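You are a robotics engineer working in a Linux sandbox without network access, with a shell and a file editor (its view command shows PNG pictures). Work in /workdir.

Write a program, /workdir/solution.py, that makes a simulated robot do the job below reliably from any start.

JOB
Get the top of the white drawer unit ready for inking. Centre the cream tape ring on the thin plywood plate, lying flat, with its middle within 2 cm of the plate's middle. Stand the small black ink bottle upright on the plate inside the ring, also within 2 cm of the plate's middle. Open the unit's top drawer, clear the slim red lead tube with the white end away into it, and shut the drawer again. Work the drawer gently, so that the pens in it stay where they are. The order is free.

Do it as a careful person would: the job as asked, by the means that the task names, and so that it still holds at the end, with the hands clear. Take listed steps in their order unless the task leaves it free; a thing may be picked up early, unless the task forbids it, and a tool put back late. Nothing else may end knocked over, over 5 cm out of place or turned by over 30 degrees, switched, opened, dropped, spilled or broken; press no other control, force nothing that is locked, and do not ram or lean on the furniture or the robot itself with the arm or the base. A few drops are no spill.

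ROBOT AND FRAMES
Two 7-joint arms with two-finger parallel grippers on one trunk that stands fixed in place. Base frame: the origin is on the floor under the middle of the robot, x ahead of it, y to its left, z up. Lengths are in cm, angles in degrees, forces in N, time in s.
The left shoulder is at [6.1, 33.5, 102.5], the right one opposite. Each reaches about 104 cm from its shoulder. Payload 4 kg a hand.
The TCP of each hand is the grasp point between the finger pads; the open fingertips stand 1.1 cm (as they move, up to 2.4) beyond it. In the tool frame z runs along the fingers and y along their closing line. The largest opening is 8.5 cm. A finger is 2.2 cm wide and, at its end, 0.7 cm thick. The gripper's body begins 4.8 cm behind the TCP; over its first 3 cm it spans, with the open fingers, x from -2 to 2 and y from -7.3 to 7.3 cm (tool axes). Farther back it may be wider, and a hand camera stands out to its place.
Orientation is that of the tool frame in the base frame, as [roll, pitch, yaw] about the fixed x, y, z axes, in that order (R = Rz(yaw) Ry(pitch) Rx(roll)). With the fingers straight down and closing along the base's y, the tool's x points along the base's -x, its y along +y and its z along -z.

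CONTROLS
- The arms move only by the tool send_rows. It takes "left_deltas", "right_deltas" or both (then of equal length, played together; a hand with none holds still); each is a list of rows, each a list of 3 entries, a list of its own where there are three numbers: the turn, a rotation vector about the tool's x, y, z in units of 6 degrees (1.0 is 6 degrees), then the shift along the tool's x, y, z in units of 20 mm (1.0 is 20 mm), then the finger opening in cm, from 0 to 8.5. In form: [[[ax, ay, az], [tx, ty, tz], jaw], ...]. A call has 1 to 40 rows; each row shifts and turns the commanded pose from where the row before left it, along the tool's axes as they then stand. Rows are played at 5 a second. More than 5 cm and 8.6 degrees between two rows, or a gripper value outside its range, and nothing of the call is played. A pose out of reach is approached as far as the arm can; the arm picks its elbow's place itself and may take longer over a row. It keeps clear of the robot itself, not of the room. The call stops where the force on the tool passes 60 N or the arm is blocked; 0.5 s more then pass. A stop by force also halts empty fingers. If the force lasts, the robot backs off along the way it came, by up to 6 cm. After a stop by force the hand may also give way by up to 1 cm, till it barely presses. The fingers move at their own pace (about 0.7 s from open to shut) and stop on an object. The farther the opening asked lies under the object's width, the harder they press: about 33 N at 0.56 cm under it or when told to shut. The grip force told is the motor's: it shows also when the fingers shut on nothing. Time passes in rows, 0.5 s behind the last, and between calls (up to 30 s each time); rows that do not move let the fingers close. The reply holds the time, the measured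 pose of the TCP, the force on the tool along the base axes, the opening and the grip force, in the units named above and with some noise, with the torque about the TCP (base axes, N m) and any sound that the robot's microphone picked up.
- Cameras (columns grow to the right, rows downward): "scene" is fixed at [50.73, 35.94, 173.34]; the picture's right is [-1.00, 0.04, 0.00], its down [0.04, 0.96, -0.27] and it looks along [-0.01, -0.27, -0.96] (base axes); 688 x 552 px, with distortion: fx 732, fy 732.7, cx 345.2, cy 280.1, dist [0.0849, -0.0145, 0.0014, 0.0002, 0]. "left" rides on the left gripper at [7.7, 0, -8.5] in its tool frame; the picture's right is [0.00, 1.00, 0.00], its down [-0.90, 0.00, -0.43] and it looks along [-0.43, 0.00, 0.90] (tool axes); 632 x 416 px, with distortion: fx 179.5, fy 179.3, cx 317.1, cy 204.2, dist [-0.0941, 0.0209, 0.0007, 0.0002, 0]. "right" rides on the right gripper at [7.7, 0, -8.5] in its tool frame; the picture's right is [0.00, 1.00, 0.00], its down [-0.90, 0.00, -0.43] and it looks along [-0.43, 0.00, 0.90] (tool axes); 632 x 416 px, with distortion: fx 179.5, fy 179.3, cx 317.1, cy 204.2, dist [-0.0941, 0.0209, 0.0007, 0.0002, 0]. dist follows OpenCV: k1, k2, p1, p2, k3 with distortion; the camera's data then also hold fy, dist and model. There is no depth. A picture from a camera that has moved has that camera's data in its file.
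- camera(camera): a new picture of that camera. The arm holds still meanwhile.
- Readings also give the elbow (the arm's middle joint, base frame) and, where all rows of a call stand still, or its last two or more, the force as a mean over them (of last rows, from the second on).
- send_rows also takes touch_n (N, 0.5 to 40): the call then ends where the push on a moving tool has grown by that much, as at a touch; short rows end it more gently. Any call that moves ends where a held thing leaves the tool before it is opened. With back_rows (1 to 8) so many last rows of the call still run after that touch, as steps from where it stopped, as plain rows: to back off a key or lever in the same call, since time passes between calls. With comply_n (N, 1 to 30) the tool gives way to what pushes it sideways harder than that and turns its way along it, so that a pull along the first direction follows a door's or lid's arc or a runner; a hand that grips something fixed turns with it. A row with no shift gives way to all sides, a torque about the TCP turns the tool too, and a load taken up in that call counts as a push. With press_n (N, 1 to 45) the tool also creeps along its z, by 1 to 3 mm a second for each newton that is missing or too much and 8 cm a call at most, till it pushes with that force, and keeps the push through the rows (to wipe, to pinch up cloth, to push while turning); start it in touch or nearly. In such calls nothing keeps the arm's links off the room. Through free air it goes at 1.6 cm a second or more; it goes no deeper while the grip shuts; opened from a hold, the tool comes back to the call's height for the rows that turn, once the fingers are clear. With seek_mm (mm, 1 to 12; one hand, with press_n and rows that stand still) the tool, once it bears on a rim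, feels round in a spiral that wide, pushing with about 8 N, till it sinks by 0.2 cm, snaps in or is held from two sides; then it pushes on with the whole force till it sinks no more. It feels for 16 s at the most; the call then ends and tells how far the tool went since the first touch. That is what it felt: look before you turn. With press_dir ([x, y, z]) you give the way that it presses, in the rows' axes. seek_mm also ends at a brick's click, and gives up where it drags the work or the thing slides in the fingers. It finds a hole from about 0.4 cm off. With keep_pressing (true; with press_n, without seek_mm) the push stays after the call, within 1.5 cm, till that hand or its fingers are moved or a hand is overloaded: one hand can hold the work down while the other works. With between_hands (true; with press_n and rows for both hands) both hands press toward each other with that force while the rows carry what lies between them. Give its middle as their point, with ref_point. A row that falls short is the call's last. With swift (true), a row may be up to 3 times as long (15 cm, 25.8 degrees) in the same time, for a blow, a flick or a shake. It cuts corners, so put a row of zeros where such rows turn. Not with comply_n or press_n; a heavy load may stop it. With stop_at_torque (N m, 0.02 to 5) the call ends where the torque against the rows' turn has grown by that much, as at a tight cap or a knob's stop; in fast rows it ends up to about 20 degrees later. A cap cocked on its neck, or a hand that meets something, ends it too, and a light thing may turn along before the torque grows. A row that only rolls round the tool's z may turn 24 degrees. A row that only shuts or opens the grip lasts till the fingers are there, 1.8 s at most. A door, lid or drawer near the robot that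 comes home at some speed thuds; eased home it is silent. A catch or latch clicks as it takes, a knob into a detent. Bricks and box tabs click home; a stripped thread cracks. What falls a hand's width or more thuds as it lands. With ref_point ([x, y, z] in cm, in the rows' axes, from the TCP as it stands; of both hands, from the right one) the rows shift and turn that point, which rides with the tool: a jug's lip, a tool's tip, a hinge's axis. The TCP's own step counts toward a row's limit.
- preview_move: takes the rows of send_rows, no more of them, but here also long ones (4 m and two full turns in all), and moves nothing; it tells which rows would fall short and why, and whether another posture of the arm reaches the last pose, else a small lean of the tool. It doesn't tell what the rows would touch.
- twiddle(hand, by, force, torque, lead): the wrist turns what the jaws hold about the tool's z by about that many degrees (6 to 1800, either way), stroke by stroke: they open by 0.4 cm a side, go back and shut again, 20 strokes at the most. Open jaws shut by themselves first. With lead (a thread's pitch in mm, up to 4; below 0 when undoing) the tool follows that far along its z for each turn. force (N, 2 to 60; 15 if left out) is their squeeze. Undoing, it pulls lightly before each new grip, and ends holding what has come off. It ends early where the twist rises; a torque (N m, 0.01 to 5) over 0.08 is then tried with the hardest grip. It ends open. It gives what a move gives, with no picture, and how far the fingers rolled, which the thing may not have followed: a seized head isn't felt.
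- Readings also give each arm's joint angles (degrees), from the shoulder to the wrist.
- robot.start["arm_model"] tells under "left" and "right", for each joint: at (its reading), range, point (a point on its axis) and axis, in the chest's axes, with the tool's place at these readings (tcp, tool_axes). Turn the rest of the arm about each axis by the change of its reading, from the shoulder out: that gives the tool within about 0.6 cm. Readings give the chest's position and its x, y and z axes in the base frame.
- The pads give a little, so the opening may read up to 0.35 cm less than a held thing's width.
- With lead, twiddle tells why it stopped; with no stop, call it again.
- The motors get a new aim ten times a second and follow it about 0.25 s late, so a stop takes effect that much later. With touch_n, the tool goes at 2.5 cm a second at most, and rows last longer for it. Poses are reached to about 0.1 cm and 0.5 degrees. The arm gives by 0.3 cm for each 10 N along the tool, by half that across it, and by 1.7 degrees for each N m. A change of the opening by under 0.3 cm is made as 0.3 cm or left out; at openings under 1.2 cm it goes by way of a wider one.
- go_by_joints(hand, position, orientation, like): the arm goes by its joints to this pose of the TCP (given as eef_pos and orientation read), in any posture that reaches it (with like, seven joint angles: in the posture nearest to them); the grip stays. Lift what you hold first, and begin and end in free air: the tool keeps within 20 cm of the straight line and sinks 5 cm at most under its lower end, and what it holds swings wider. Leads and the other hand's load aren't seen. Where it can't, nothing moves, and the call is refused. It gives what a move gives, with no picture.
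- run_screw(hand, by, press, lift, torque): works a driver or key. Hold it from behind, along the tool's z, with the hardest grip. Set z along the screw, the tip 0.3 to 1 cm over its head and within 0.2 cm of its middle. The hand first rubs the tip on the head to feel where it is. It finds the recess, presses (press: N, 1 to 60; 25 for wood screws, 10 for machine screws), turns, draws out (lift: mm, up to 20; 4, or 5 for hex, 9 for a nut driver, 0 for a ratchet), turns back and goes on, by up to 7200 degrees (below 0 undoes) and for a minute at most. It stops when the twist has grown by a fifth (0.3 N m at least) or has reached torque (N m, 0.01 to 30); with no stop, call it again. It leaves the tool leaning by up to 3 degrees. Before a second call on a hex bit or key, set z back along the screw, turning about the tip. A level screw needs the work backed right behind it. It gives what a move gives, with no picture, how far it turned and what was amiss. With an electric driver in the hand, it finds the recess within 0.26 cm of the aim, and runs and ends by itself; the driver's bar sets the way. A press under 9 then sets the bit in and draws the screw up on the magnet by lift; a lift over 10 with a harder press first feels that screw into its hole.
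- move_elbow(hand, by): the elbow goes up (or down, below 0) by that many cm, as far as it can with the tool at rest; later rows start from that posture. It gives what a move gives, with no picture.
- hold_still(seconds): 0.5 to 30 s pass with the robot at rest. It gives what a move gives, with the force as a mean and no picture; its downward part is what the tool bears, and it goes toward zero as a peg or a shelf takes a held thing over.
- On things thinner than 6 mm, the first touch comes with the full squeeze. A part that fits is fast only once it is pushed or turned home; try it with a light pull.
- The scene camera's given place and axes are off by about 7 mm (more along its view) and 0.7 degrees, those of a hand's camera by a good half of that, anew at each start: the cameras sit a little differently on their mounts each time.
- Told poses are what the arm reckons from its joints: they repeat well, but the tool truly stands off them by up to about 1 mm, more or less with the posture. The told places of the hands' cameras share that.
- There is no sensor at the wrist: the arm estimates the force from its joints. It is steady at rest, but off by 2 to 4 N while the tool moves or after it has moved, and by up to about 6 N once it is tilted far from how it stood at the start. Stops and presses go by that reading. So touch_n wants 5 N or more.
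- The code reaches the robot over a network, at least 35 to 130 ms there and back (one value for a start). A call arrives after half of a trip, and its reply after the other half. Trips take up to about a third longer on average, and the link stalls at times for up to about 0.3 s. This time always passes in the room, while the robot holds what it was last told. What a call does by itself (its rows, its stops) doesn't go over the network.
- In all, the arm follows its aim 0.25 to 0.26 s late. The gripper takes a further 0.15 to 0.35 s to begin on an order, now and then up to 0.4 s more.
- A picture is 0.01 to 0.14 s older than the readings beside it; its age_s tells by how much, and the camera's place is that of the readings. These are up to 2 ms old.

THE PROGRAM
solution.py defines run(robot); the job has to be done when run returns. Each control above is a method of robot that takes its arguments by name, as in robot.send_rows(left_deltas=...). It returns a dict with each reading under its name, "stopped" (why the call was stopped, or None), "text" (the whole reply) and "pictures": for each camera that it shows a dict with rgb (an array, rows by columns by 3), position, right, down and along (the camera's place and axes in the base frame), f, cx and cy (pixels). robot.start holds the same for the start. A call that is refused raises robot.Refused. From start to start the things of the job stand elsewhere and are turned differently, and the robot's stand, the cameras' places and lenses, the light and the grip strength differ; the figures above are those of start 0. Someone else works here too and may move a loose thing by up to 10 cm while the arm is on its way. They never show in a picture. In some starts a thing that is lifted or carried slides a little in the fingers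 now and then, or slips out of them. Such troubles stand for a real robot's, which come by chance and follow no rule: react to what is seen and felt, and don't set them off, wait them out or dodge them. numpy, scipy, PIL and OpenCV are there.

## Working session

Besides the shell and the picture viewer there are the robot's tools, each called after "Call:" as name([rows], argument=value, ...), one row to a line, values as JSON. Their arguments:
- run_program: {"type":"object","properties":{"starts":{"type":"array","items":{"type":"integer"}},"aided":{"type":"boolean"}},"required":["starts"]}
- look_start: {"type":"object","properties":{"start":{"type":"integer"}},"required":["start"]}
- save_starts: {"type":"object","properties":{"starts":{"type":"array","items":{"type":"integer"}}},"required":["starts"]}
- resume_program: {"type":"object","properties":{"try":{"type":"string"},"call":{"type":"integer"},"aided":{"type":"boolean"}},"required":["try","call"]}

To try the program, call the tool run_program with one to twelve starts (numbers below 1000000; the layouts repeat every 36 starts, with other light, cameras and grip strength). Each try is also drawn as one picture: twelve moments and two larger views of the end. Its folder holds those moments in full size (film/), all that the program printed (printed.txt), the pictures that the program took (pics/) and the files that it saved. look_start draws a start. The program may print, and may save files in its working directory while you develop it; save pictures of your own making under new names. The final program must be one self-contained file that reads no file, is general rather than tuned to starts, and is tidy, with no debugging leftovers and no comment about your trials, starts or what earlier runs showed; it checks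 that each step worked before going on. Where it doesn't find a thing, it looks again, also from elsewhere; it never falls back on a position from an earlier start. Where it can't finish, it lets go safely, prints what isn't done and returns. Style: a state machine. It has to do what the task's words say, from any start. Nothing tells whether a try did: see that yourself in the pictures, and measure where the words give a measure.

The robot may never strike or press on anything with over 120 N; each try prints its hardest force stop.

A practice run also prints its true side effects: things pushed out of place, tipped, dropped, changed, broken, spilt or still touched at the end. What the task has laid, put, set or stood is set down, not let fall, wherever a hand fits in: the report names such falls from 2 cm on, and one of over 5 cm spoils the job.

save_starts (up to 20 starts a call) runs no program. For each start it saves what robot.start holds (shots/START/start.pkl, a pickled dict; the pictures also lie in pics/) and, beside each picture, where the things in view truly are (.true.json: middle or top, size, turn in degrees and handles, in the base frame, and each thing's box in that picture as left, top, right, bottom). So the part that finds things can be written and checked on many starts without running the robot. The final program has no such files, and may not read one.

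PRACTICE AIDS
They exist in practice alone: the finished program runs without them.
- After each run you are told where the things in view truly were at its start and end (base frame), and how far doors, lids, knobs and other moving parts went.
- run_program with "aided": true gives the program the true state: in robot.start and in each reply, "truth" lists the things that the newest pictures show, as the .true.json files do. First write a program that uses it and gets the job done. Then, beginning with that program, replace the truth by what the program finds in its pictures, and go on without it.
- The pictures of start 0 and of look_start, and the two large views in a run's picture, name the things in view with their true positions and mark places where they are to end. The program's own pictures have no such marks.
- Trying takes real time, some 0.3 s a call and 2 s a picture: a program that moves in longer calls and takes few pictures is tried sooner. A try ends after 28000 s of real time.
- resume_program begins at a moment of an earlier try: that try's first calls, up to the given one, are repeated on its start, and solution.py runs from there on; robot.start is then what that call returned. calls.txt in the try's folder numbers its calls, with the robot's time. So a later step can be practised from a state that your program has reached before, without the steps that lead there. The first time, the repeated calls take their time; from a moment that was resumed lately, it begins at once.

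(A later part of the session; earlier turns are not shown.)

Call:
run_program(starts=[164,166,171,174,177,180,183,185,189,190,193,197], aided=false)

```text
start 164: the program ran to its end; ended at 227 s after 100 calls; force stops 0; side effects: none; picture: runs/020_start164/film.png
truly, at the start (base frame, cm): drafting tape middle [69.1, 25.6, 71.3], turned -45.0 degrees; plywood blank middle [67.2, 27.6, 70.2], turned 45.0 degrees; ink bottle middle [68.6, 5.0, 73.3], turned -45.0 degrees; white unit top drawer middle [66.0, 19.3, 61.0], slid to 0.6 (shut 0.0, open 38.0); lead tube middle [60.3, 7.0, 70.4], turned -38.0 degrees; folded drafting arm protractor head middle [79.0, -17.8, 76.6], turned to -0.0 degrees (shut -45.0, open 45.0); ink bottle cap middle [68.6, 5.0, 76.2], turned -45.0 degrees; brochure middle [39.8, 54.6, 71.2], turned -45.0 degrees; folded drafting arm middle [92.6, -3.5, 75.3], turned -58.0 degrees; white unit second drawer middle [64.4, 17.8, 49.9], slid to 3.0 (shut 0.0, open 38.0); brochure middle [56.1, 71.3, 71.2], turned -47.0 degrees
truly, at the end (base frame, cm): drafting tape middle [67.2, 27.6, 71.3], turned -44.0 degrees; plywood blank middle [67.2, 27.6, 70.2], turned 45.0 degrees; ink bottle middle [67.2, 27.6, 73.7], turned -26.0 degrees; white unit top drawer middle [66.4, 19.8, 61.0], slid to -0.0 (shut 0.0, open 38.0); spring clip jaw middle [51.5, 8.6, 48.4], turned to -0.0 degrees (shut 0.0, open 24.0); ink bottle cap middle [67.2, 27.6, 76.6], turned -26.0 degrees; spring clip jaw middle [56.6, 3.2, 48.4], turned to -0.0 degrees (shut 0.0, open 24.0); folded drafting arm protractor head middle [79.0, -17.8, 76.6], turned to -0.0 degrees (shut -45.0, open 45.0); spring clip jaw middle [45.7, 14.1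, 48.4], turned to -0.0 degrees (shut 0.0, open 24.0)
truly, parts that move: white unit top drawer slides from 0 (shut) to 380 (open) mm: 6 at the start, -0 to 219.7 on the way, -0 at the end; folded drafting arm protractor head turns from -45 (shut) to 45 (open) degrees: -0 at the start, -0 to -0 on the way, -0 at the end; white unit second drawer slides from 0 (shut) to 380 (open) mm: 30 at the start, 30 to 30 on the way, 30 at the end; spring clip jaw turns from 0 (shut) to 24 (open) degrees: -0 at the start, -0 to -0 on the way, -0 at the end; spring clip jaw turns from 0 (shut) to 24 (open) degrees: -0 at the start, -0 to -0 on the way, -0 at the end; spring clip jaw turns from 0 (shut) to 24 (open) degrees: -0 at the start, -0 to -0 on the way, -0 at the end; white unit third drawer slides from 0 (shut) to 380 (open) mm: 0 at the start, 0 to 0 on the way, 0 at the end; spring clip jaw turns from 0 (shut) to 24 (open) degrees: -0 at the start, -0 to -0 on the way, -0 at the end
The job is done.

start 166: the program ran to its end; ended at 224 s after 96 calls; force stops 0; side effects: none; picture: runs/020_start166/film.png
truly, at the start (base frame, cm): drafting tape middle [72.7, 36.3, 71.3], turned -45.0 degrees; plywood blank middle [70.7, 38.2, 70.2], turned 45.0 degrees; ink bottle middle [72.1, 15.6, 73.3], turned -45.0 degrees; white unit top drawer middle [69.5, 29.9, 61.0], slid to 0.6 (shut 0.0, open 38.0); lead tube middle [54.7, 34.1, 70.4], turned -138.0 degrees; ink bottle cap middle [72.1, 15.6, 76.2], turned -45.0 degrees; folded drafting arm protractor head middle [82.5, -7.2, 76.6], turned to -0.0 degrees (shut -45.0, open 45.0)
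truly, at the end (base frame, cm): drafting tape middle [70.7, 38.3, 71.3], turned -43.0 degrees; plywood blank middle [70.7, 38.2, 70.2], turned 45.0 degrees; ink bottle middle [70.9, 38.3, 73.7], turned -25.0 degrees; white unit top drawer middle [69.9, 30.4, 61.0], slid to -0.0 (shut 0.0, open 38.0); spring clip jaw middle [55.0, 19.2, 48.4], turned to -0.0 degrees (shut 0.0, open 24.0); spring clip jaw middle [60.1, 13.8, 48.4], turned to -0.0 degrees (shut 0.0, open 24.0); folded drafting arm protractor head middle [82.5, -7.2, 76.6], turned to -0.0 degrees (shut -45.0, open 45.0); ink bottle cap middle [70.9, 38.3, 76.6], turned -25.0 degrees; spring clip jaw middle [49.2, 24.7, 48.4], turned to -0.0 degrees (shut 0.0, open 24.0); drawing stencil middle [60.1, 27.2, 47.3], turned -45.0 degrees
truly, parts that move: white unit top drawer slides from 0 (shut) to 380 (open) mm: 6 at the start, -0 to 219 on the way, -0 at the end; folded drafting arm protractor head turns from -45 (shut) to 45 (open) degrees: -0 at the start, -0 to -0 on the way, -0 at the end; spring clip jaw turns from 0 (shut) to 24 (open) degrees: -0 at the start, -0 to -0 on the way, -0 at the end; spring clip jaw turns from 0 (shut) to 24 (open) degrees: -0 at the start, -0 to -0 on the way, -0 at the end; spring clip jaw turns from 0 (shut) to 24 (open) degrees: -0 at the start, -0 to -0 on the way, -0 at the end; white unit second drawer slides from 0 (shut) to 380 (open) mm: 30 at the start, 30 to 30 on the way, 30 at the end; white unit third drawer slides from 0 (shut) to 380 (open) mm: 0 at the start, 0 to 0 on the way, 0 at the end; spring clip jaw turns from 0 (shut) to 24 (open) degrees: -0 at the start, -0 to -0 on the way, -0 at the end
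The job is done.

start 171: the program ran to its end; ended at 194 s after 92 calls; force stops 0; side effects: none; picture: runs/020_start171/film.png
truly, at the start (base frame, cm): drafting tape middle [72.7, 29.2, 71.3], turned -45.0 degrees; plywood blank middle [70.7, 31.1, 70.2], turned 45.0 degrees; ink bottle middle [72.1, 8.5, 73.3], turned -45.0 degrees; white unit top drawer middle [69.5, 22.9, 61.0], slid to 0.6 (shut 0.0, open 38.0); lead tube middle [57.6, 21.7, 70.4], turned 45.0 degrees; ink bottle cap middle [72.1, 8.5, 76.2], turned -45.0 degrees; folded drafting arm protractor head middle [82.5, -14.3, 76.6], turned to -0.0 degrees (shut -45.0, open 45.0)
truly, at the end (base frame, cm): drafting tape middle [70.8, 31.2, 71.3], turned -43.0 degrees; plywood blank middle [70.7, 31.1, 70.2], turned 45.0 degrees; ink bottle middle [71.0, 31.3, 73.7], turned -33.0 degrees; white unit top drawer middle [69.9, 23.3, 61.0], slid to 0.0 (shut 0.0, open 38.0); lead tube middle [68.6, 12.7, 59.2], turned 45.0 degrees; ink bottle cap middle [71.0, 31.3, 76.6], turned -33.0 degrees; folded drafting arm protractor head middle [82.5, -14.3, 76.6], turned to -0.0 degrees (shut -45.0, open 45.0); spring clip jaw middle [55.0, 12.1, 48.4], turned to -0.0 degrees (shut 0.0, open 24.0); spring clip jaw middle [60.1, 6.8, 48.4], turned to -0.0 degrees (shut 0.0, open 24.0); spring clip jaw middle [49.2, 17.7, 48.4], turned to -0.0 degrees (shut 0.0, open 24.0); folded drafting arm middle [96.1, 0.0, 75.3], turned -58.0 degrees
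truly, parts that move: white unit top drawer slides from 0 (shut) to 380 (open) mm: 6 at the start, -0 to 219.4 on the way, 0 at the end; folded drafting arm protractor head turns from -45 (shut) to 45 (open) degrees: -0 at the start, -0 to -0 on the way, -0 at the end; spring clip jaw turns from 0 (shut) to 24 (open) degrees: -0 at the start, -0 to -0 on the way, -0 at the end; spring clip jaw turns from 0 (shut) to 24 (open) degrees: -0 at the start, -0 to -0 on the way, -0 at the end; spring clip jaw turns from 0 (shut) to 24 (open) degrees: -0 at the start, -0 to -0 on the way, -0 at the end; white unit second drawer slides from 0 (shut) to 380 (open) mm: 30 at the start, 30 to 30 on the way, 30 at the end; white unit third drawer slides from 0 (shut) to 380 (open) mm: 0 at the start, 0 to 0 on the way, 0 at the end; spring clip jaw turns from 0 (shut) to 24 (open) degrees: -0 at the start, -0 to -0 on the way, -0 at the end
The job is done.

start 174: the program ran to its end; ended at 200 s after 92 calls; force stops 0; side effects: none; picture: runs/020_start174/film.png
truly, at the start (base frame, cm): drafting tape middle [87.0, -5.8, 71.3], turned -90.0 degrees; plywood blank middle [87.0, -3.0, 70.2], turned 0.0 degrees; ink bottle middle [72.0, -20.0, 73.3], turned -90.0 degrees; white unit top drawer middle [80.3, -8.0, 61.0], slid to 0.6 (shut 0.0, open 38.0); lead tube middle [70.1, -5.1, 70.4], turned -10.0 degrees; folded drafting arm protractor head middle [63.2, -43.5, 76.6], turned to -0.0 degrees (shut -45.0, open 45.0); ink bottle cap middle [72.0, -20.0, 76.2], turned -90.0 degrees; casement catalogue middle [63.1, -70.4, 85.8], turned -91.0 degrees; folded drafting arm middle [82.9, -43.0, 75.3], turned -103.0 degrees; stair catalogue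 middle [62.6, -71.2, 86.0], turned -91.0 degrees; stove catalogue middle [62.8, -74.7, 85.8], turned -91.0 degrees; rural architecture book middle [62.4, -76.0, 86.0], turned -91.0 degrees; magazine file middle [61.8, -74.7, 86.2], turned -91.0 degrees; garden catalogue middle [62.5, -77.4, 86.8], turned -91.0 degrees
truly, at the end (base frame, cm): drafting tape middle [87.1, -2.9, 71.3], turned -89.0 degrees; plywood blank middle [87.0, -3.0, 70.2], turned 0.0 degrees; ink bottle middle [87.1, -2.9, 73.7], turned -80.0 degrees; white unit top drawer middle [80.9, -8.0, 61.0], slid to 0.0 (shut 0.0, open 38.0); lead tube middle [72.3, -14.5, 59.2], turned 0.0 degrees; ink bottle cap middle [87.1, -2.9, 76.6], turned -80.0 degrees; folded drafting arm protractor head middle [63.2, -43.5, 76.6], turned to -0.0 degrees (shut -45.0, open 45.0); spring clip jaw middle [62.4, -5.3, 48.4], turned to -0.0 degrees (shut 0.0, open 24.0); spring clip jaw middle [62.3, -12.8, 48.4], turned to -0.0 degrees (shut 0.0, open 24.0); spring clip jaw middle [62.3, 2.6, 48.4], turned to -0.0 degrees (shut 0.0, open 24.0)
truly, parts that move: white unit top drawer slides from 0 (shut) to 380 (open) mm: 6 at the start, -0 to 218.7 on the way, 0 at the end; folded drafting arm protractor head turns from -45 (shut) to 45 (open) degrees: -0 at the start, -0 to -0 on the way, -0 at the end; spring clip jaw turns from 0 (shut) to 24 (open) degrees: -0 at the start, -0 to -0 on the way, -0 at the end; spring clip jaw turns from 0 (shut) to 24 (open) degrees: -0 at the start, -0 to -0 on the way, -0 at the end; spring clip jaw turns from 0 (shut) to 24 (open) degrees: -0 at the start, -0 to -0 on the way, -0 at the end; white unit second drawer slides from 0 (shut) to 380 (open) mm: 30 at the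 start, 30 to 30 on the way, 30 at the end; white unit third drawer slides from 0 (shut) to 380 (open) mm: 0 at the start, 0 to 0 on the way, 0 at the end; spring clip jaw turns from 0 (shut) to 24 (open) degrees: -0 at the start, -0 to -0 on the way, -0 at the end
The job is done.

start 177: the program ran to its end; ended at 226 s after 103 calls; force stops 0; side effects: none; picture: runs/020_start177/film.png
truly, at the start (base frame, cm): drafting tape middle [79.7, 29.2, 71.3], turned -45.0 degrees; plywood blank middle [77.8, 31.1, 70.2], turned 45.0 degrees; ink bottle middle [79.2, 8.5, 73.3], turned -45.0 degrees; white unit top drawer middle [76.6, 22.8, 61.0], slid to 0.6 (shut 0.0, open 38.0); lead tube middle [68.0, 19.9, 70.4], turned 120.0 degrees; lettering machine p key middle [14.9, 86.2, 81.2], slid to -0.0 (shut 0.0, open 0.3); lettering machine clear key middle [10.4, 82.8, 81.2], slid to -0.0 (shut 0.0, open 0.3); lettering machine l key middle [11.6, 85.6, 81.2], slid to -0.0 (shut 0.0, open 0.3); lettering machine write button middle [17.0, 89.4, 81.2], slid to -0.0 (shut 0.0, open 0.3); lettering machine o key middle [12.9, 88.2, 81.2], slid to -0.0 (shut 0.0, open 0.3); lettering machine k key middle [9.6, 87.5, 81.2], slid to -0.0 (shut 0.0, open 0.3); lettering machine i key middle [11.0, 90.2, 81.2], slid to -0.0 (shut 0.0, open 0.3); lettering machine m key middle [6.3, 86.9, 81.2], slid to -0.0 (shut 0.0, open 0.3); lettering machine j key middle [7.6, 89.5, 81.2], slid to -0.0 (shut 0.0, open 0.3); lettering machine u key middle [9.0, 92.1, 81.2], slid to -0.0 (shut 0.0, open 0.3); lettering machine n key middle [4.3, 88.9, 81.2], slid to -0.0 (shut 0.0, open 0.3)
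truly, at the end (base frame, cm): drafting tape middle [77.8, 31.2, 71.3], turned -44.0 degrees; plywood blank middle [77.8, 31.1, 70.2], turned 45.0 degrees; ink bottle middle [77.9, 31.2, 73.7], turned -28.0 degrees; white unit top drawer middle [77.0, 23.3, 61.0], slid to -0.0 (shut 0.0, open 38.0); spring clip jaw middle [62.1, 12.1, 48.4], turned to -0.0 degrees (shut 0.0, open 24.0); spring clip jaw middle [67.2, 6.7, 48.4], turned to -0.0 degrees (shut 0.0, open 24.0); folded drafting arm protractor head middle [89.6, -14.3, 76.6], turned to -0.0 degrees (shut -45.0, open 45.0); ink bottle cap middle [77.9, 31.2, 76.6], turned -28.0 degrees; spring clip jaw middle [56.3, 17.6, 48.4], turned to -0.0 degrees (shut 0.0, open 24.0); drawing stencil middle [67.1, 20.1, 47.3], turned -45.0 degrees
truly, parts that move: white unit top drawer slides from 0 (shut) to 380 (open) mm: 6 at the start, -0 to 219.1 on the way, -0 at the end; lettering machine p key slides from 0 (shut) to 3 (open) mm: -0 at the start, -0 to -0 on the way, -0 at the end; lettering machine clear key slides from 0 (shut) to 3 (open) mm: -0 at the start, -0 to -0 on the way, -0 at the end; lettering machine l key slides from 0 (shut) to 3 (open) mm: -0 at the start, -0 to -0 on the way, -0 at the end; lettering machine write button slides from 0 (shut) to 3 (open) mm: -0 at the start, -0 to -0 on the way, -0 at the end; lettering machine o key slides from 0 (shut) to 3 (open) mm: -0 at the start, -0 to -0 on the way, -0 at the end; lettering machine k key slides from 0 (shut) to 3 (open) mm: -0 at the start, -0 to -0 on the way, -0 at the end; lettering machine i key slides from 0 (shut) to 3 (open) mm: -0 at the start, -0 to -0 on the way, -0 at the end
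The job is done.

start 180: the program ran to its end; ended at 249 s after 123 calls; force stops 0; side effects: none; picture: runs/020_start180/film.png
truly, at the start (base frame, cm): drafting tape middle [69.1, 25.6, 71.3], turned -45.0 degrees; plywood blank middle [67.2, 27.6, 70.2], turned 45.0 degrees; ink bottle middle [68.6, 4.9, 73.3], turned -45.0 degrees; white unit top drawer middle [66.0, 19.3, 61.0], slid to 0.6 (shut 0.0, open 38.0); lead tube middle [59.8, 13.9, 70.4], turned -113.0 degrees; ink bottle cap middle [68.6, 4.9, 76.2], turned -45.0 degrees; folded drafting arm protractor head middle [79.0, -17.9, 76.6], turned to -0.0 degrees (shut -45.0, open 45.0); folded drafting arm middle [92.6, -3.6, 75.3], turned -58.0 degrees
truly, at the end (base frame, cm): drafting tape middle [67.1, 27.5, 71.3], turned -43.0 degrees; plywood blank middle [67.2, 27.6, 70.2], turned 45.0 degrees; ink bottle middle [67.2, 27.7, 73.7], turned -26.0 degrees; white unit top drawer middle [66.4, 19.7, 61.0], slid to -0.0 (shut 0.0, open 38.0); spring clip jaw middle [51.5, 8.6, 48.4], turned to -0.0 degrees (shut 0.0, open 24.0); spring clip jaw middle [56.6, 3.2, 48.4], turned to -0.0 degrees (shut 0.0, open 24.0); ink bottle cap middle [67.2, 27.7, 76.6], turned -26.0 degrees; folded drafting arm protractor head middle [79.0, -17.9, 76.6], turned to -0.0 degrees (shut -45.0, open 45.0); spring clip jaw middle [45.7, 14.1, 48.4], turned to -0.0 degrees (shut 0.0, open 24.0); white unit second drawer middle [64.4, 17.7, 49.9], slid to 3.0 (shut 0.0, open 38.0)
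truly, parts that move: white unit top drawer slides from 0 (shut) to 380 (open) mm: 6 at the start, -0 to 219.9 on the way, -0 at the end; folded drafting arm protractor head turns from -45 (shut) to 45 (open) degrees: -0 at the start, -0 to -0 on the way, -0 at the end; spring clip jaw turns from 0 (shut) to 24 (open) degrees: -0 at the start, -0 to -0 on the way, -0 at the end; spring clip jaw turns from 0 (shut) to 24 (open) degrees: -0 at the start, -0 to -0 on the way, -0 at the end; white unit second drawer slides from 0 (shut) to 380 (open) mm: 30 at the start, 30 to 30 on the way, 30 at the end; spring clip jaw turns from 0 (shut) to 24 (open) degrees: -0 at the start, -0 to -0 on the way, -0 at the end; white unit third drawer slides from 0 (shut) to 380 (open) mm: 0 at the start, 0 to 0 on the way, 0 at the end; spring clip jaw turns from 0 (shut) to 24 (open) degrees: -0 at the start, -0 to -0 on the way, -0 at the end
STOW_TUBE: the tube is not in the fingers
The job is done.

start 183: the program ran to its end; ended at 203 s after 96 calls; force stops 0; side effects: none; picture: runs/020_start183/film.png
truly, at the start (base frame, cm): drafting tape middle [72.7, 29.2, 71.3], turned -45.0 degrees; plywood blank middle [70.7, 31.1, 70.2], turned 45.0 degrees; ink bottle middle [72.1, 8.5, 73.3], turned -45.0 degrees; white unit top drawer middle [69.5, 22.9, 61.0], slid to 0.6 (shut 0.0, open 38.0); lead tube middle [56.6, 22.8, 70.4], turned -39.0 degrees; ink bottle cap middle [72.1, 8.5, 76.2], turned -45.0 degrees; folded drafting arm protractor head middle [82.5, -14.3, 76.6], turned to -0.0 degrees (shut -45.0, open 45.0); brochure middle [43.4, 58.1, 71.2], turned -45.0 degrees
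truly, at the end (base frame, cm): drafting tape middle [70.7, 31.2, 71.3], turned -43.0 degrees; plywood blank middle [70.7, 31.1, 70.2], turned 45.0 degrees; ink bottle middle [70.6, 31.2, 73.7], turned -26.0 degrees; white unit top drawer middle [69.9, 23.3, 61.0], slid to -0.0 (shut 0.0, open 38.0); spring clip jaw middle [55.0, 12.1, 48.4], turned to -0.0 degrees (shut 0.0, open 24.0); spring clip jaw middle [60.1, 6.8, 48.4], turned to -0.0 degrees (shut 0.0, open 24.0); ink bottle cap middle [70.6, 31.2, 76.6], turned -26.0 degrees; folded drafting arm protractor head middle [82.5, -14.3, 76.6], turned to -0.0 degrees (shut -45.0, open 45.0); spring clip jaw middle [49.2, 17.7, 48.4], turned to -0.0 degrees (shut 0.0, open 24.0)
truly, parts that move: white unit top drawer slides from 0 (shut) to 380 (open) mm: 6 at the start, -0 to 219.4 on the way, -0 at the end; folded drafting arm protractor head turns from -45 (shut) to 45 (open) degrees: -0 at the start, -0 to -0 on the way, -0 at the end; spring clip jaw turns from 0 (shut) to 24 (open) degrees: -0 at the start, -0 to -0 on the way, -0 at the end; spring clip jaw turns from 0 (shut) to 24 (open) degrees: -0 at the start, -0 to -0 on the way, -0 at the end; spring clip jaw turns from 0 (shut) to 24 (open) degrees: -0 at the start, -0 to -0 on the way, -0 at the end; white unit second drawer slides from 0 (shut) to 380 (open) mm: 30 at the start, 30 to 30 on the way, 30 at the end; white unit third drawer slides from 0 (shut) to 380 (open) mm: 0 at the start, 0 to 0 on the way, 0 at the end; spring clip jaw turns from 0 (shut) to 24 (open) degrees: -0 at the start, -0 to -0 on the way, -0 at the end
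The job is done.

start 185: the program ran to its end; ended at 223 s after 95 calls; force stops 0; side effects: none; picture: runs/020_start185/film.png
truly, at the start (base frame, cm): drafting tape middle [92.0, -0.8, 71.3], turned -90.0 degrees; plywood blank middle [92.0, 2.0, 70.2], turned 0.0 degrees; ink bottle middle [77.0, -15.0, 73.3], turned -90.0 degrees; white unit top drawer middle [85.3, -3.0, 61.0], slid to 0.6 (shut 0.0, open 38.0); lead tube middle [75.7, 7.5, 70.4], turned -167.0 degrees; folded drafting arm protractor head middle [68.2, -38.5, 76.6], turned to -0.0 degrees (shut -45.0, open 45.0); ink bottle cap middle [77.0, -15.0, 76.2], turned -90.0 degrees; folded drafting arm middle [87.9, -38.0, 75.3], turned -103.0 degrees; casement catalogue middle [68.1, -65.4, 85.8], turned -91.0 degrees; stair catalogue middle [67.6, -66.2, 86.0], turned -91.0 degrees; brochure middle [91.8, 40.4, 71.2], turned -90.0 degrees
truly, at the end (base frame, cm): drafting tape middle [92.2, 2.0, 71.3], turned -89.0 degrees; plywood blank middle [92.0, 2.0, 70.2], turned 0.0 degrees; ink bottle middle [92.3, 2.1, 73.7], turned -81.0 degrees; white unit top drawer middle [85.9, -3.0, 61.0], slid to 0.0 (shut 0.0, open 38.0); lead tube middle [77.4, -9.6, 59.2], turned -180.0 degrees; spring clip jaw middle [67.4, -0.3, 48.4], turned to -0.0 degrees (shut 0.0, open 24.0); spring clip jaw middle [67.3, -7.8, 48.4], turned to -0.0 degrees (shut 0.0, open 24.0); folded drafting arm protractor head middle [68.2, -38.5, 76.6], turned to -0.0 degrees (shut -45.0, open 45.0); ink bottle cap middle [92.3, 2.1, 76.6], turned -81.0 degrees; spring clip jaw middle [67.3, 7.6, 48.4], turned to -0.0 degrees (shut 0.0, open 24.0); brochure middle [91.8, 40.4, 71.2],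 turned -90.0 degrees; white unit second drawer middle [83.1, -3.0, 49.9], slid to 3.0 (shut 0.0, open 38.0)
truly, parts that move: white unit top drawer slides from 0 (shut) to 380 (open) mm: 6 at the start, -0 to 218.7 on the way, 0 at the end; folded drafting arm protractor head turns from -45 (shut) to 45 (open) degrees: -0 at the start, -0 to -0 on the way, -0 at the end; spring clip jaw turns from 0 (shut) to 24 (open) degrees: -0 at the start, -0 to -0 on the way, -0 at the end; spring clip jaw turns from 0 (shut) to 24 (open) degrees: -0 at the start, -0 to -0 on the way, -0 at the end; spring clip jaw turns from 0 (shut) to 24 (open) degrees: -0 at the start, -0 to -0 on the way, -0 at the end; white unit second drawer slides from 0 (shut) to 380 (open) mm: 30 at the start, 30 to 30 on the way, 30 at the end; white unit third drawer slides from 0 (shut) to 380 (open) mm: 0 at the start, 0 to 0 on the way, 0 at the end; spring clip jaw turns from 0 (shut) to 24 (open) degrees: -0 at the start, -0 to -0 on the way, -0 at the end
The job is done.

start 189: the program ran to its end; ended at 224 s after 115 calls; force stops 0; side effects: none; picture: runs/020_start189/film.png
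truly, at the start (base frame, cm): drafting tape middle [79.7, 22.1, 71.3], turned -45.0 degrees; plywood blank middle [77.8, 24.1, 70.2], turned 45.0 degrees; ink bottle middle [79.2, 1.4, 73.3], turned -45.0 degrees; white unit top drawer middle [76.6, 15.8, 61.0], slid to 0.6 (shut 0.0, open 38.0); lead tube middle [67.2, 12.5, 70.4], turned 26.0 degrees; brochure middle [50.4, 51.0, 71.2], turned -45.0 degrees; ink bottle cap middle [79.2, 1.4, 76.2], turned -45.0 degrees; folded drafting arm protractor head middle [89.6, -21.4, 76.6], turned to -0.0 degrees (shut -45.0, open 45.0)
truly, at the end (base frame, cm): drafting tape middle [78.0, 24.1, 71.3], turned -43.0 degrees; plywood blank middle [77.8, 24.1, 70.2], turned 45.0 degrees; ink bottle middle [78.2, 24.2, 73.7], turned -32.0 degrees; white unit top drawer middle [77.0, 16.2, 61.0], slid to 0.0 (shut 0.0, open 38.0); lead tube middle [75.5, 5.5, 59.2], turned 45.0 degrees; folded drafting arm protractor head middle [89.6, -21.4, 76.6], turned to -0.0 degrees (shut -45.0, open 45.0); brochure middle [50.4, 51.0, 71.2], turned -45.0 degrees; spring clip jaw middle [67.2, -0.3, 48.4], turned to -0.0 degrees (shut 0.0, open 24.0); folded drafting arm middle [103.2, -7.1, 75.3], turned -58.0 degrees; spring clip jaw middle [62.1, 5.1, 48.4], turned to -0.0 degrees (shut 0.0, open 24.0); ink bottle cap middle [78.2, 24.2, 76.6], turned -32.0 degrees; spring clip jaw middle [56.3, 10.6, 48.4], turned to -0.0 degrees (shut 0.0, open 24.0)
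truly, parts that move: white unit top drawer slides from 0 (shut) to 380 (open) mm: 6 at the start, -0 to 218.6 on the way, 0 at the end; folded drafting arm protractor head turns from -45 (shut) to 45 (open) degrees: -0 at the start, -0 to -0 on the way, -0 at the end; spring clip jaw turns from 0 (shut) to 24 (open) degrees: -0 at the start, -0 to -0 on the way, -0 at the end; spring clip jaw turns from 0 (shut) to 24 (open) degrees: -0 at the start, -0 to -0 on the way, -0 at the end; spring clip jaw turns from 0 (shut) to 24 (open) degrees: -0 at the start, -0 to -0 on the way, -0 at the end; white unit second drawer slides from 0 (shut) to 380 (open) mm: 30 at the start, 30 to 30 on the way, 30 at the end; white unit third drawer slides from 0 (shut) to 380 (open) mm: 0 at the start, 0 to 0 on the way, 0 at the end; spring clip jaw turns from 0 (shut) to 24 (open) degrees: -0 at the start, -0 to -0 on the way, -0 at the end
STOW_TUBE: the tube is not seen where it was
The job is done.

start 190: the program ran to its end; ended at 239 s after 104 calls; force stops 0; side effects: none; picture: runs/020_start190/film.png
truly, at the start (base frame, cm): drafting tape middle [87.0, 14.2, 71.3], turned -90.0 degrees; plywood blank middle [87.0, 17.0, 70.2], turned 0.0 degrees; ink bottle middle [72.0, 0.0, 73.3], turned -90.0 degrees; white unit top drawer middle [80.3, 12.0, 61.0], slid to 0.6 (shut 0.0, open 38.0); lead tube middle [67.4, 15.2, 70.4], turned 159.0 degrees; folded drafting arm protractor head middle [63.2, -23.5, 76.6], turned to -0.0 degrees (shut -45.0, open 45.0); ink bottle cap middle [72.0, 0.0, 76.2], turned -90.0 degrees
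truly, at the end (base frame, cm): drafting tape middle [86.9, 16.9, 71.3], turned -87.0 degrees; plywood blank middle [87.0, 17.0, 70.2], turned 0.0 degrees; ink bottle middle [87.1, 16.9, 73.7], turned -74.0 degrees; white unit top drawer middle [80.9, 12.0, 61.0], slid to -0.0 (shut 0.0, open 38.0); folded drafting arm protractor head middle [63.2, -23.5, 76.6], turned to -0.0 degrees (shut -45.0, open 45.0); spring clip jaw middle [62.3, 7.2, 48.4], turned to -0.0 degrees (shut 0.0, open 24.0); folded drafting arm middle [82.9, -23.0, 75.3], turned -103.0 degrees; ink bottle cap middle [87.1, 16.9, 76.6], turned -74.0 degrees; spring clip jaw middle [62.5, 14.7, 48.4], turned to -0.0 degrees (shut 0.0, open 24.0); spring clip jaw middle [62.3, 22.6, 48.4], turned to -0.0 degrees (shut 0.0, open 24.0); sketch book middle [61.8, -58.8, 88.3], turned -91.0 degrees
truly, parts that move: white unit top drawer slides from 0 (shut) to 380 (open) mm: 6 at the start, -0 to 220 on the way, -0 at the end; folded drafting arm protractor head turns from -45 (shut) to 45 (open) degrees: -0 at the start, -0 to -0 on the way, -0 at the end; spring clip jaw turns from 0 (shut) to 24 (open) degrees: -0 at the start, -0 to -0 on the way, -0 at the end; spring clip jaw turns from 0 (shut) to 24 (open) degrees: -0 at the start, -0 to -0 on the way, -0 at the end; spring clip jaw turns from 0 (shut) to 24 (open) degrees: -0 at the start, -0 to -0 on the way, -0 at the end; white unit second drawer slides from 0 (shut) to 380 (open) mm: 30 at the start, 30 to 30 on the way, 30 at the end; white unit third drawer slides from 0 (shut) to 380 (open) mm: 0 at the start, 0 to 0 on the way, 0 at the end; spring clip jaw turns from 0 (shut) to 24 (open) degrees: -0 at the start, -0 to -0 on the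 way, -0 at the end
The job is done.

start 193: the program ran to its end; ended at 284 s after 109 calls; force stops 0; side effects: none; picture: runs/020_start193/film.png
truly, at the start (base frame, cm): drafting tape middle [76.2, 32.7, 71.3], turned -45.0 degrees; plywood blank middle [74.2, 34.7, 70.2], turned 45.0 degrees; ink bottle middle [75.7, 12.1, 73.3], turned -45.0 degrees; white unit top drawer middle [73.0, 26.4, 61.0], slid to 0.6 (shut 0.0, open 38.0); lead tube middle [62.6, 22.8, 70.4], turned 172.0 degrees; lettering machine write button middle [13.4, 92.9, 81.2], slid to -0.0 (shut 0.0, open 0.3); lettering machine p key middle [11.3, 89.7, 81.2], slid to -0.0 (shut 0.0, open 0.3); lettering machine o key middle [9.4, 91.7, 81.2], slid to -0.0 (shut 0.0, open 0.3); lettering machine l key middle [8.0, 89.1, 81.2], slid to -0.0 (shut 0.0, open 0.3); lettering machine i key middle [7.4, 93.7, 81.2], slid to -0.0 (shut 0.0, open 0.3); lettering machine clear key middle [6.8, 86.3, 81.2], slid to -0.0 (shut 0.0, open 0.3); lettering machine k key middle [6.0, 91.1, 81.2], slid to -0.0 (shut 0.0, open 0.3); lettering machine u key middle [5.4, 95.7, 81.2], slid to -0.0 (shut 0.0, open 0.3); lettering machine j key middle [4.1, 93.1, 81.2], slid to -0.0 (shut 0.0, open 0.3); lettering machine m key middle [2.7, 90.4, 81.2], slid to -0.0 (shut 0.0, open 0.3); lettering machine middle [8.8, 105.0, 82.2], turned -45.0 degrees
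truly, at the end (base frame, cm): drafting tape middle [74.3, 34.7, 71.3], turned -43.0 degrees; plywood blank middle [74.3, 34.7, 70.2], turned 45.0 degrees; ink bottle middle [74.4, 34.8, 73.7], turned -26.0 degrees; white unit top drawer middle [73.5, 26.8, 61.0], slid to 0.0 (shut 0.0, open 38.0); spring clip jaw middle [58.5, 15.7, 48.4], turned to -0.0 degrees (shut 0.0, open 24.0); spring clip jaw middle [63.7, 10.3, 48.4], turned to -0.0 degrees (shut 0.0, open 24.0); folded drafting arm protractor head middle [86.1, -10.8, 76.6], turned to -0.0 degrees (shut -45.0, open 45.0); ink bottle cap middle [74.4, 34.8, 76.6], turned -26.0 degrees; spring clip jaw middle [52.8, 21.2, 48.4], turned to -0.0 degrees (shut 0.0, open 24.0)
truly, parts that move: white unit top drawer slides from 0 (shut) to 380 (open) mm: 6 at the start, 0 to 219.4 on the way, 0 at the end; lettering machine write button slides from 0 (shut) to 3 (open) mm: -0 at the start, -0 to -0 on the way, -0 at the end; lettering machine p key slides from 0 (shut) to 3 (open) mm: -0 at the start, -0 to -0 on the way, -0 at the end; lettering machine o key slides from 0 (shut) to 3 (open) mm: -0 at the start, -0 to -0 on the way, -0 at the end; lettering machine l key slides from 0 (shut) to 3 (open) mm: -0 at the start, -0 to -0 on the way, -0 at the end; lettering machine i key slides from 0 (shut) to 3 (open) mm: -0 at the start, -0 to -0 on the way, -0 at the end; lettering machine clear key slides from 0 (shut) to 3 (open) mm: -0 at the start, -0 to -0 on the way, -0 at the end; lettering machine k key slides from 0 (shut) to 3 (open) mm: -0 at the start, -0 to -0 on the way, -0 at the end
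STOW_TUBE: the left arm did not arrive: None
STOW_TUBE: the left hand was stopped: stopped in row 7 (left hand): the held thing left the tool; the commanded pose is now the measured one
The job is done.

start 197: the program ran to its end; ended at 279 s after 118 calls; force stops 0; side effects: none; picture: runs/020_start197/film.png
truly, at the start (base frame, cm): drafting tape middle [87.0, 4.2, 71.3], turned -90.0 degrees; plywood blank middle [87.0, 7.0, 70.2], turned 0.0 degrees; ink bottle middle [72.0, -10.0, 73.3], turned -90.0 degrees; white unit top drawer middle [80.3, 2.0, 61.0], slid to 0.6 (shut 0.0, open 38.0); lead tube middle [68.4, 12.3, 70.4], turned 33.0 degrees; folded drafting arm protractor head middle [63.2, -33.5, 76.6], turned to -0.0 degrees (shut -45.0, open 45.0); ink bottle cap middle [72.0, -10.0, 76.2], turned -90.0 degrees; folded drafting arm middle [82.9, -33.0, 75.3], turned -103.0 degrees; brochure middle [86.7, 45.4, 71.2], turned -90.0 degrees; casement catalogue middle [63.1, -60.4, 85.8], turned -91.0 degrees; stair catalogue middle [62.6, -61.2, 86.0], turned -91.0 degrees
truly, at the end (base frame, cm): drafting tape middle [87.2, 6.7, 71.3], turned -87.0 degrees; plywood blank middle [87.0, 6.6, 70.2], turned -1.0 degrees; ink bottle middle [87.0, 6.7, 73.7], turned -84.0 degrees; white unit top drawer middle [80.9, 2.0, 61.0], slid to -0.0 (shut 0.0, open 38.0); lead tube middle [72.2, -4.4, 59.2], turned 0.0 degrees; spring clip jaw middle [62.4, 4.7, 48.4], turned to -0.0 degrees (shut 0.0, open 24.0); spring clip jaw middle [62.3, -2.8, 48.4], turned to -0.0 degrees (shut 0.0, open 24.0); ink bottle cap middle [87.0, 6.7, 76.6], turned -84.0 degrees; folded drafting arm protractor head middle [63.2, -33.5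, 76.6], turned to -0.0 degrees (shut -45.0, open 45.0); spring clip jaw middle [62.3, 12.6, 48.4], turned to -0.0 degrees (shut 0.0, open 24.0); brochure middle [86.7, 45.4, 71.2], turned -90.0 degrees; white unit second drawer middle [78.1, 2.0, 49.9], slid to 3.0 (shut 0.0, open 38.0)
truly, parts that move: white unit top drawer slides from 0 (shut) to 380 (open) mm: 6 at the start, -0 to 220.3 on the way, -0 at the end; folded drafting arm protractor head turns from -45 (shut) to 45 (open) degrees: -0 at the start, -0 to -0 on the way, -0 at the end; spring clip jaw turns from 0 (shut) to 24 (open) degrees: -0 at the start, -0 to -0 on the way, -0 at the end; spring clip jaw turns from 0 (shut) to 24 (open) degrees: -0 at the start, -0 to -0 on the way, -0 at the end; spring clip jaw turns from 0 (shut) to 24 (open) degrees: -0 at the start, -0 to -0 on the way, -0 at the end; white unit second drawer slides from 0 (shut) to 380 (open) mm: 30 at the start, 30 to 30 on the way, 30 at the end; white unit third drawer slides from 0 (shut) to 380 (open) mm: 0 at the start, 0 to 0 on the way, 0 at the end; spring clip jaw turns from 0 (shut) to 24 (open) degrees: -0 at the start, -0 to -0 on the way, -0 at the end
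STAND_BOTTLE: the right hand was stopped: stopped in row 4 (right hand): the held thing left the tool; the commanded pose is now the measured one
The job is done.
```

View /workdir/runs/020_start193/film.png

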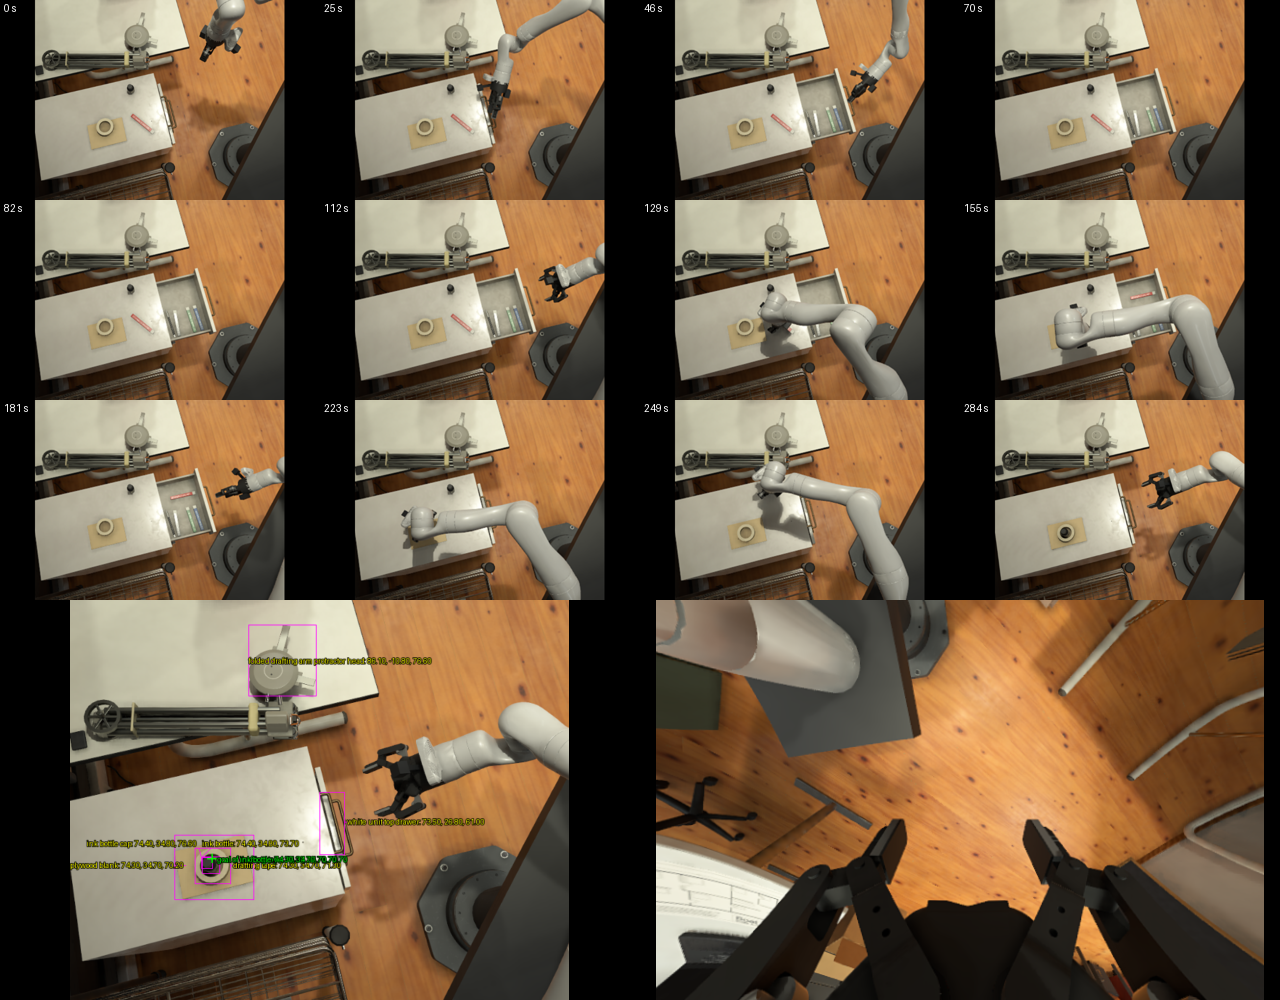

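```bash
cd /workdir/runs; for s in 180 189 193 197; do echo "== $s"; cat 020_start$s/printed.txt; ls 020_start$s 020_start$s/pics | head -80 | tr '\n' ' '; echo; done; cut -c1-230 020_start193/calls.txt | sed -n 1,70p
```

```text
== 180
STOW_TUBE: the tube is not in the fingers
The job is done.
020_start180: calls.txt film film.png pics printed.txt solution.py  020_start180/pics: 000_left.json 000_left.png 000_right.json 000_right.png 000_scene.json 000_scene.png 002_right.json 002_right.png 010_right.json 010_right.png 017_right.json 017_right.png 028_right.json 028_right.png 032_right.json 032_right.png 043_left.json 043_left.png 047_left.json 047_left.png 055_left.json 055_left.png 059_left.json 059_left.png 062_left.json 062_left.png 064_left.json 064_left.png 067_left.json 067_left.png 069_left.json 069_left.png 073_left.json 073_left.png 087_left.json 087_left.png 094_left.json 094_left.png 108_left.json 108_left.png 114_left.json 114_left.png 116_left.json 116_left.png 123_left.json 123_left.png 128_left.json 128_left.png 131_left.json 131_left.png 134_left.json 134_left.png 141_left.json 141_left.png 145_left.json 145_left.png 149_left.json 149_left.png 151_left.json 151_left.png 
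== 189
STOW_TUBE: the tube is not seen where it was
The job is done.
020_start189: calls.txt film film.png pics printed.txt solution.py  020_start189/pics: 000_left.json 000_left.png 000_right.json 000_right.png 000_scene.json 000_scene.png 003_right.json 003_right.png 007_right.json 007_right.png 014_right.json 014_right.png 025_right.json 025_right.png 029_right.json 029_right.png 032_right.json 032_right.png 035_right.json 035_right.png 038_right.json 038_right.png 042_right.json 042_right.png 048_right.json 048_right.png 051_right.json 051_right.png 054_right.json 054_right.png 056_right.json 056_right.png 060_right.json 060_right.png 074_right.json 074_right.png 082_right.json 082_right.png 096_right.json 096_right.png 104_right.json 104_right.png 106_right.json 106_right.png 113_right.json 113_right.png 117_right.json 117_right.png 120_right.json 120_right.png 123_right.json 123_right.png 130_right.json 130_right.png 135_right.json 135_right.png 138_right.json 138_right.png 143_right.json 143_right.png 
== 193
STOW_TUBE: the left arm did not arrive: None
STOW_TUBE: the left hand was stopped: stopped in row 7 (left hand): the held thing left the tool; the commanded pose is now the measured one
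The job is done.
020_start193: calls.txt film film.png pics printed.txt solution.py  020_start193/pics: 000_left.json 000_left.png 000_right.json 000_right.png 000_scene.json 000_scene.png 003_right.json 003_right.png 006_right.json 006_right.png 010_right.json 010_right.png 021_right.json 021_right.png 025_right.json 025_right.png 031_right.json 031_right.png 041_left.json 041_left.png 044_left.json 044_left.png 046_left.json 046_left.png 049_left.json 049_left.png 052_left.json 052_left.png 055_left.json 055_left.png 068_left.json 068_left.png 072_left.json 072_left.png 075_left.json 075_left.png 077_left.json 077_left.png 080_left.json 080_left.png 093_left.json 093_left.png 097_left.json 097_left.png 100_left.json 100_left.png 106_left.json 106_left.png 112_left.json 112_left.png 114_left.json 114_left.png 117_left.json 117_left.png 124_left.json 124_left.png 130_left.json 130_left.png 133_left.json 133_left.png 136_left.json 136_left.png 
== 197
STAND_BOTTLE: the right hand was stopped: stopped in row 4 (right hand): the held thing left the tool; the commanded pose is now the measured one
The job is done.
020_start197: calls.txt film film.png pics printed.txt solution.py  020_start197/pics: 000_left.json 000_left.png 000_right.json 000_right.png 000_scene.json 000_scene.png 003_right.json 003_right.png 006_right.json 006_right.png 011_right.json 011_right.png 023_right.json 023_right.png 030_right.json 030_right.png 033_right.json 033_right.png 036_right.json 036_right.png 051_right.json 051_right.png 059_right.json 059_right.png 073_right.json 073_right.png 080_right.json 080_right.png 082_right.json 082_right.png 089_right.json 089_right.png 094_right.json 094_right.png 100_right.json 100_right.png 103_right.json 103_right.png 111_right.json 111_right.png 117_right.json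 117_right.png 121_right.json 121_right.png 123_right.json 123_right.png 127_right.json 127_right.png 134_right.json 134_right.png 138_right.json 138_right.png 142_right.json 142_right.png 145_right.json 145_right.png 
1 7.9 s go_by_joints
2 8.0 s camera
3 15.7 s go_by_joints
4 15.7 s camera
5 24.6 s go_by_joints
6 27.6 s go_by_joints
7 27.7 s camera
8 29.5 s send_rows
9 30.3 s send_rows
10 31.1 s send_rows
11 33.5 s send_rows
12 35.1 s send_rows
13 45.7 s send_rows
14 47.3 s send_rows
15 49.0 s send_rows
16 49.1 s camera
17 52.0 s go_by_joints
18 53.7 s send_rows
19 53.8 s camera
20 63.9 s go_by_joints
21 66.7 s go_by_joints
22 70.4 s go_by_joints
23 70.5 s camera
24 76.7 s go_by_joints
25 79.9 s go_by_joints
26 82.2 s go_by_joints
27 86.0 s go_by_joints
28 88.3 s go_by_joints
29 91.0 s go_by_joints
30 91.1 s camera
31 103.0 s go_by_joints
32 103.1 s camera
33 105.7 s go_by_joints
34 105.8 s camera
35 111.8 s go_by_joints
36 111.9 s camera
37 121.2 s go_by_joints
38 121.2 s camera
39 123.7 s send_rows
40 125.1 s send_rows
41 125.1 s camera
42 126.6 s send_rows
43 128.8 s send_rows
44 130.3 s send_rows
45 131.3 s send_rows
46 134.3 s send_rows
47 138.7 s send_rows
48 140.4 s send_rows
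49 141.8 s send_rows
50 147.1 s send_rows
51 147.2 s camera
52 155.2 s go_by_joints
53 157.1 s send_rows
54 157.2 s camera
55 169.3 s go_by_joints
56 169.4 s camera
57 171.7 s go_by_joints
58 171.7 s camera
59 180.6 s go_by_joints
60 180.7 s camera
61 182.6 s send_rows
62 183.3 s send_rows
63 184.1 s send_rows
64 187.3 s send_rows
65 188.9 s send_rows
66 199.1 s send_rows
67 205.2 s send_rows
68 207.3 s send_rows
69 208.9 s send_rows
70 211.4 s send_rows
```

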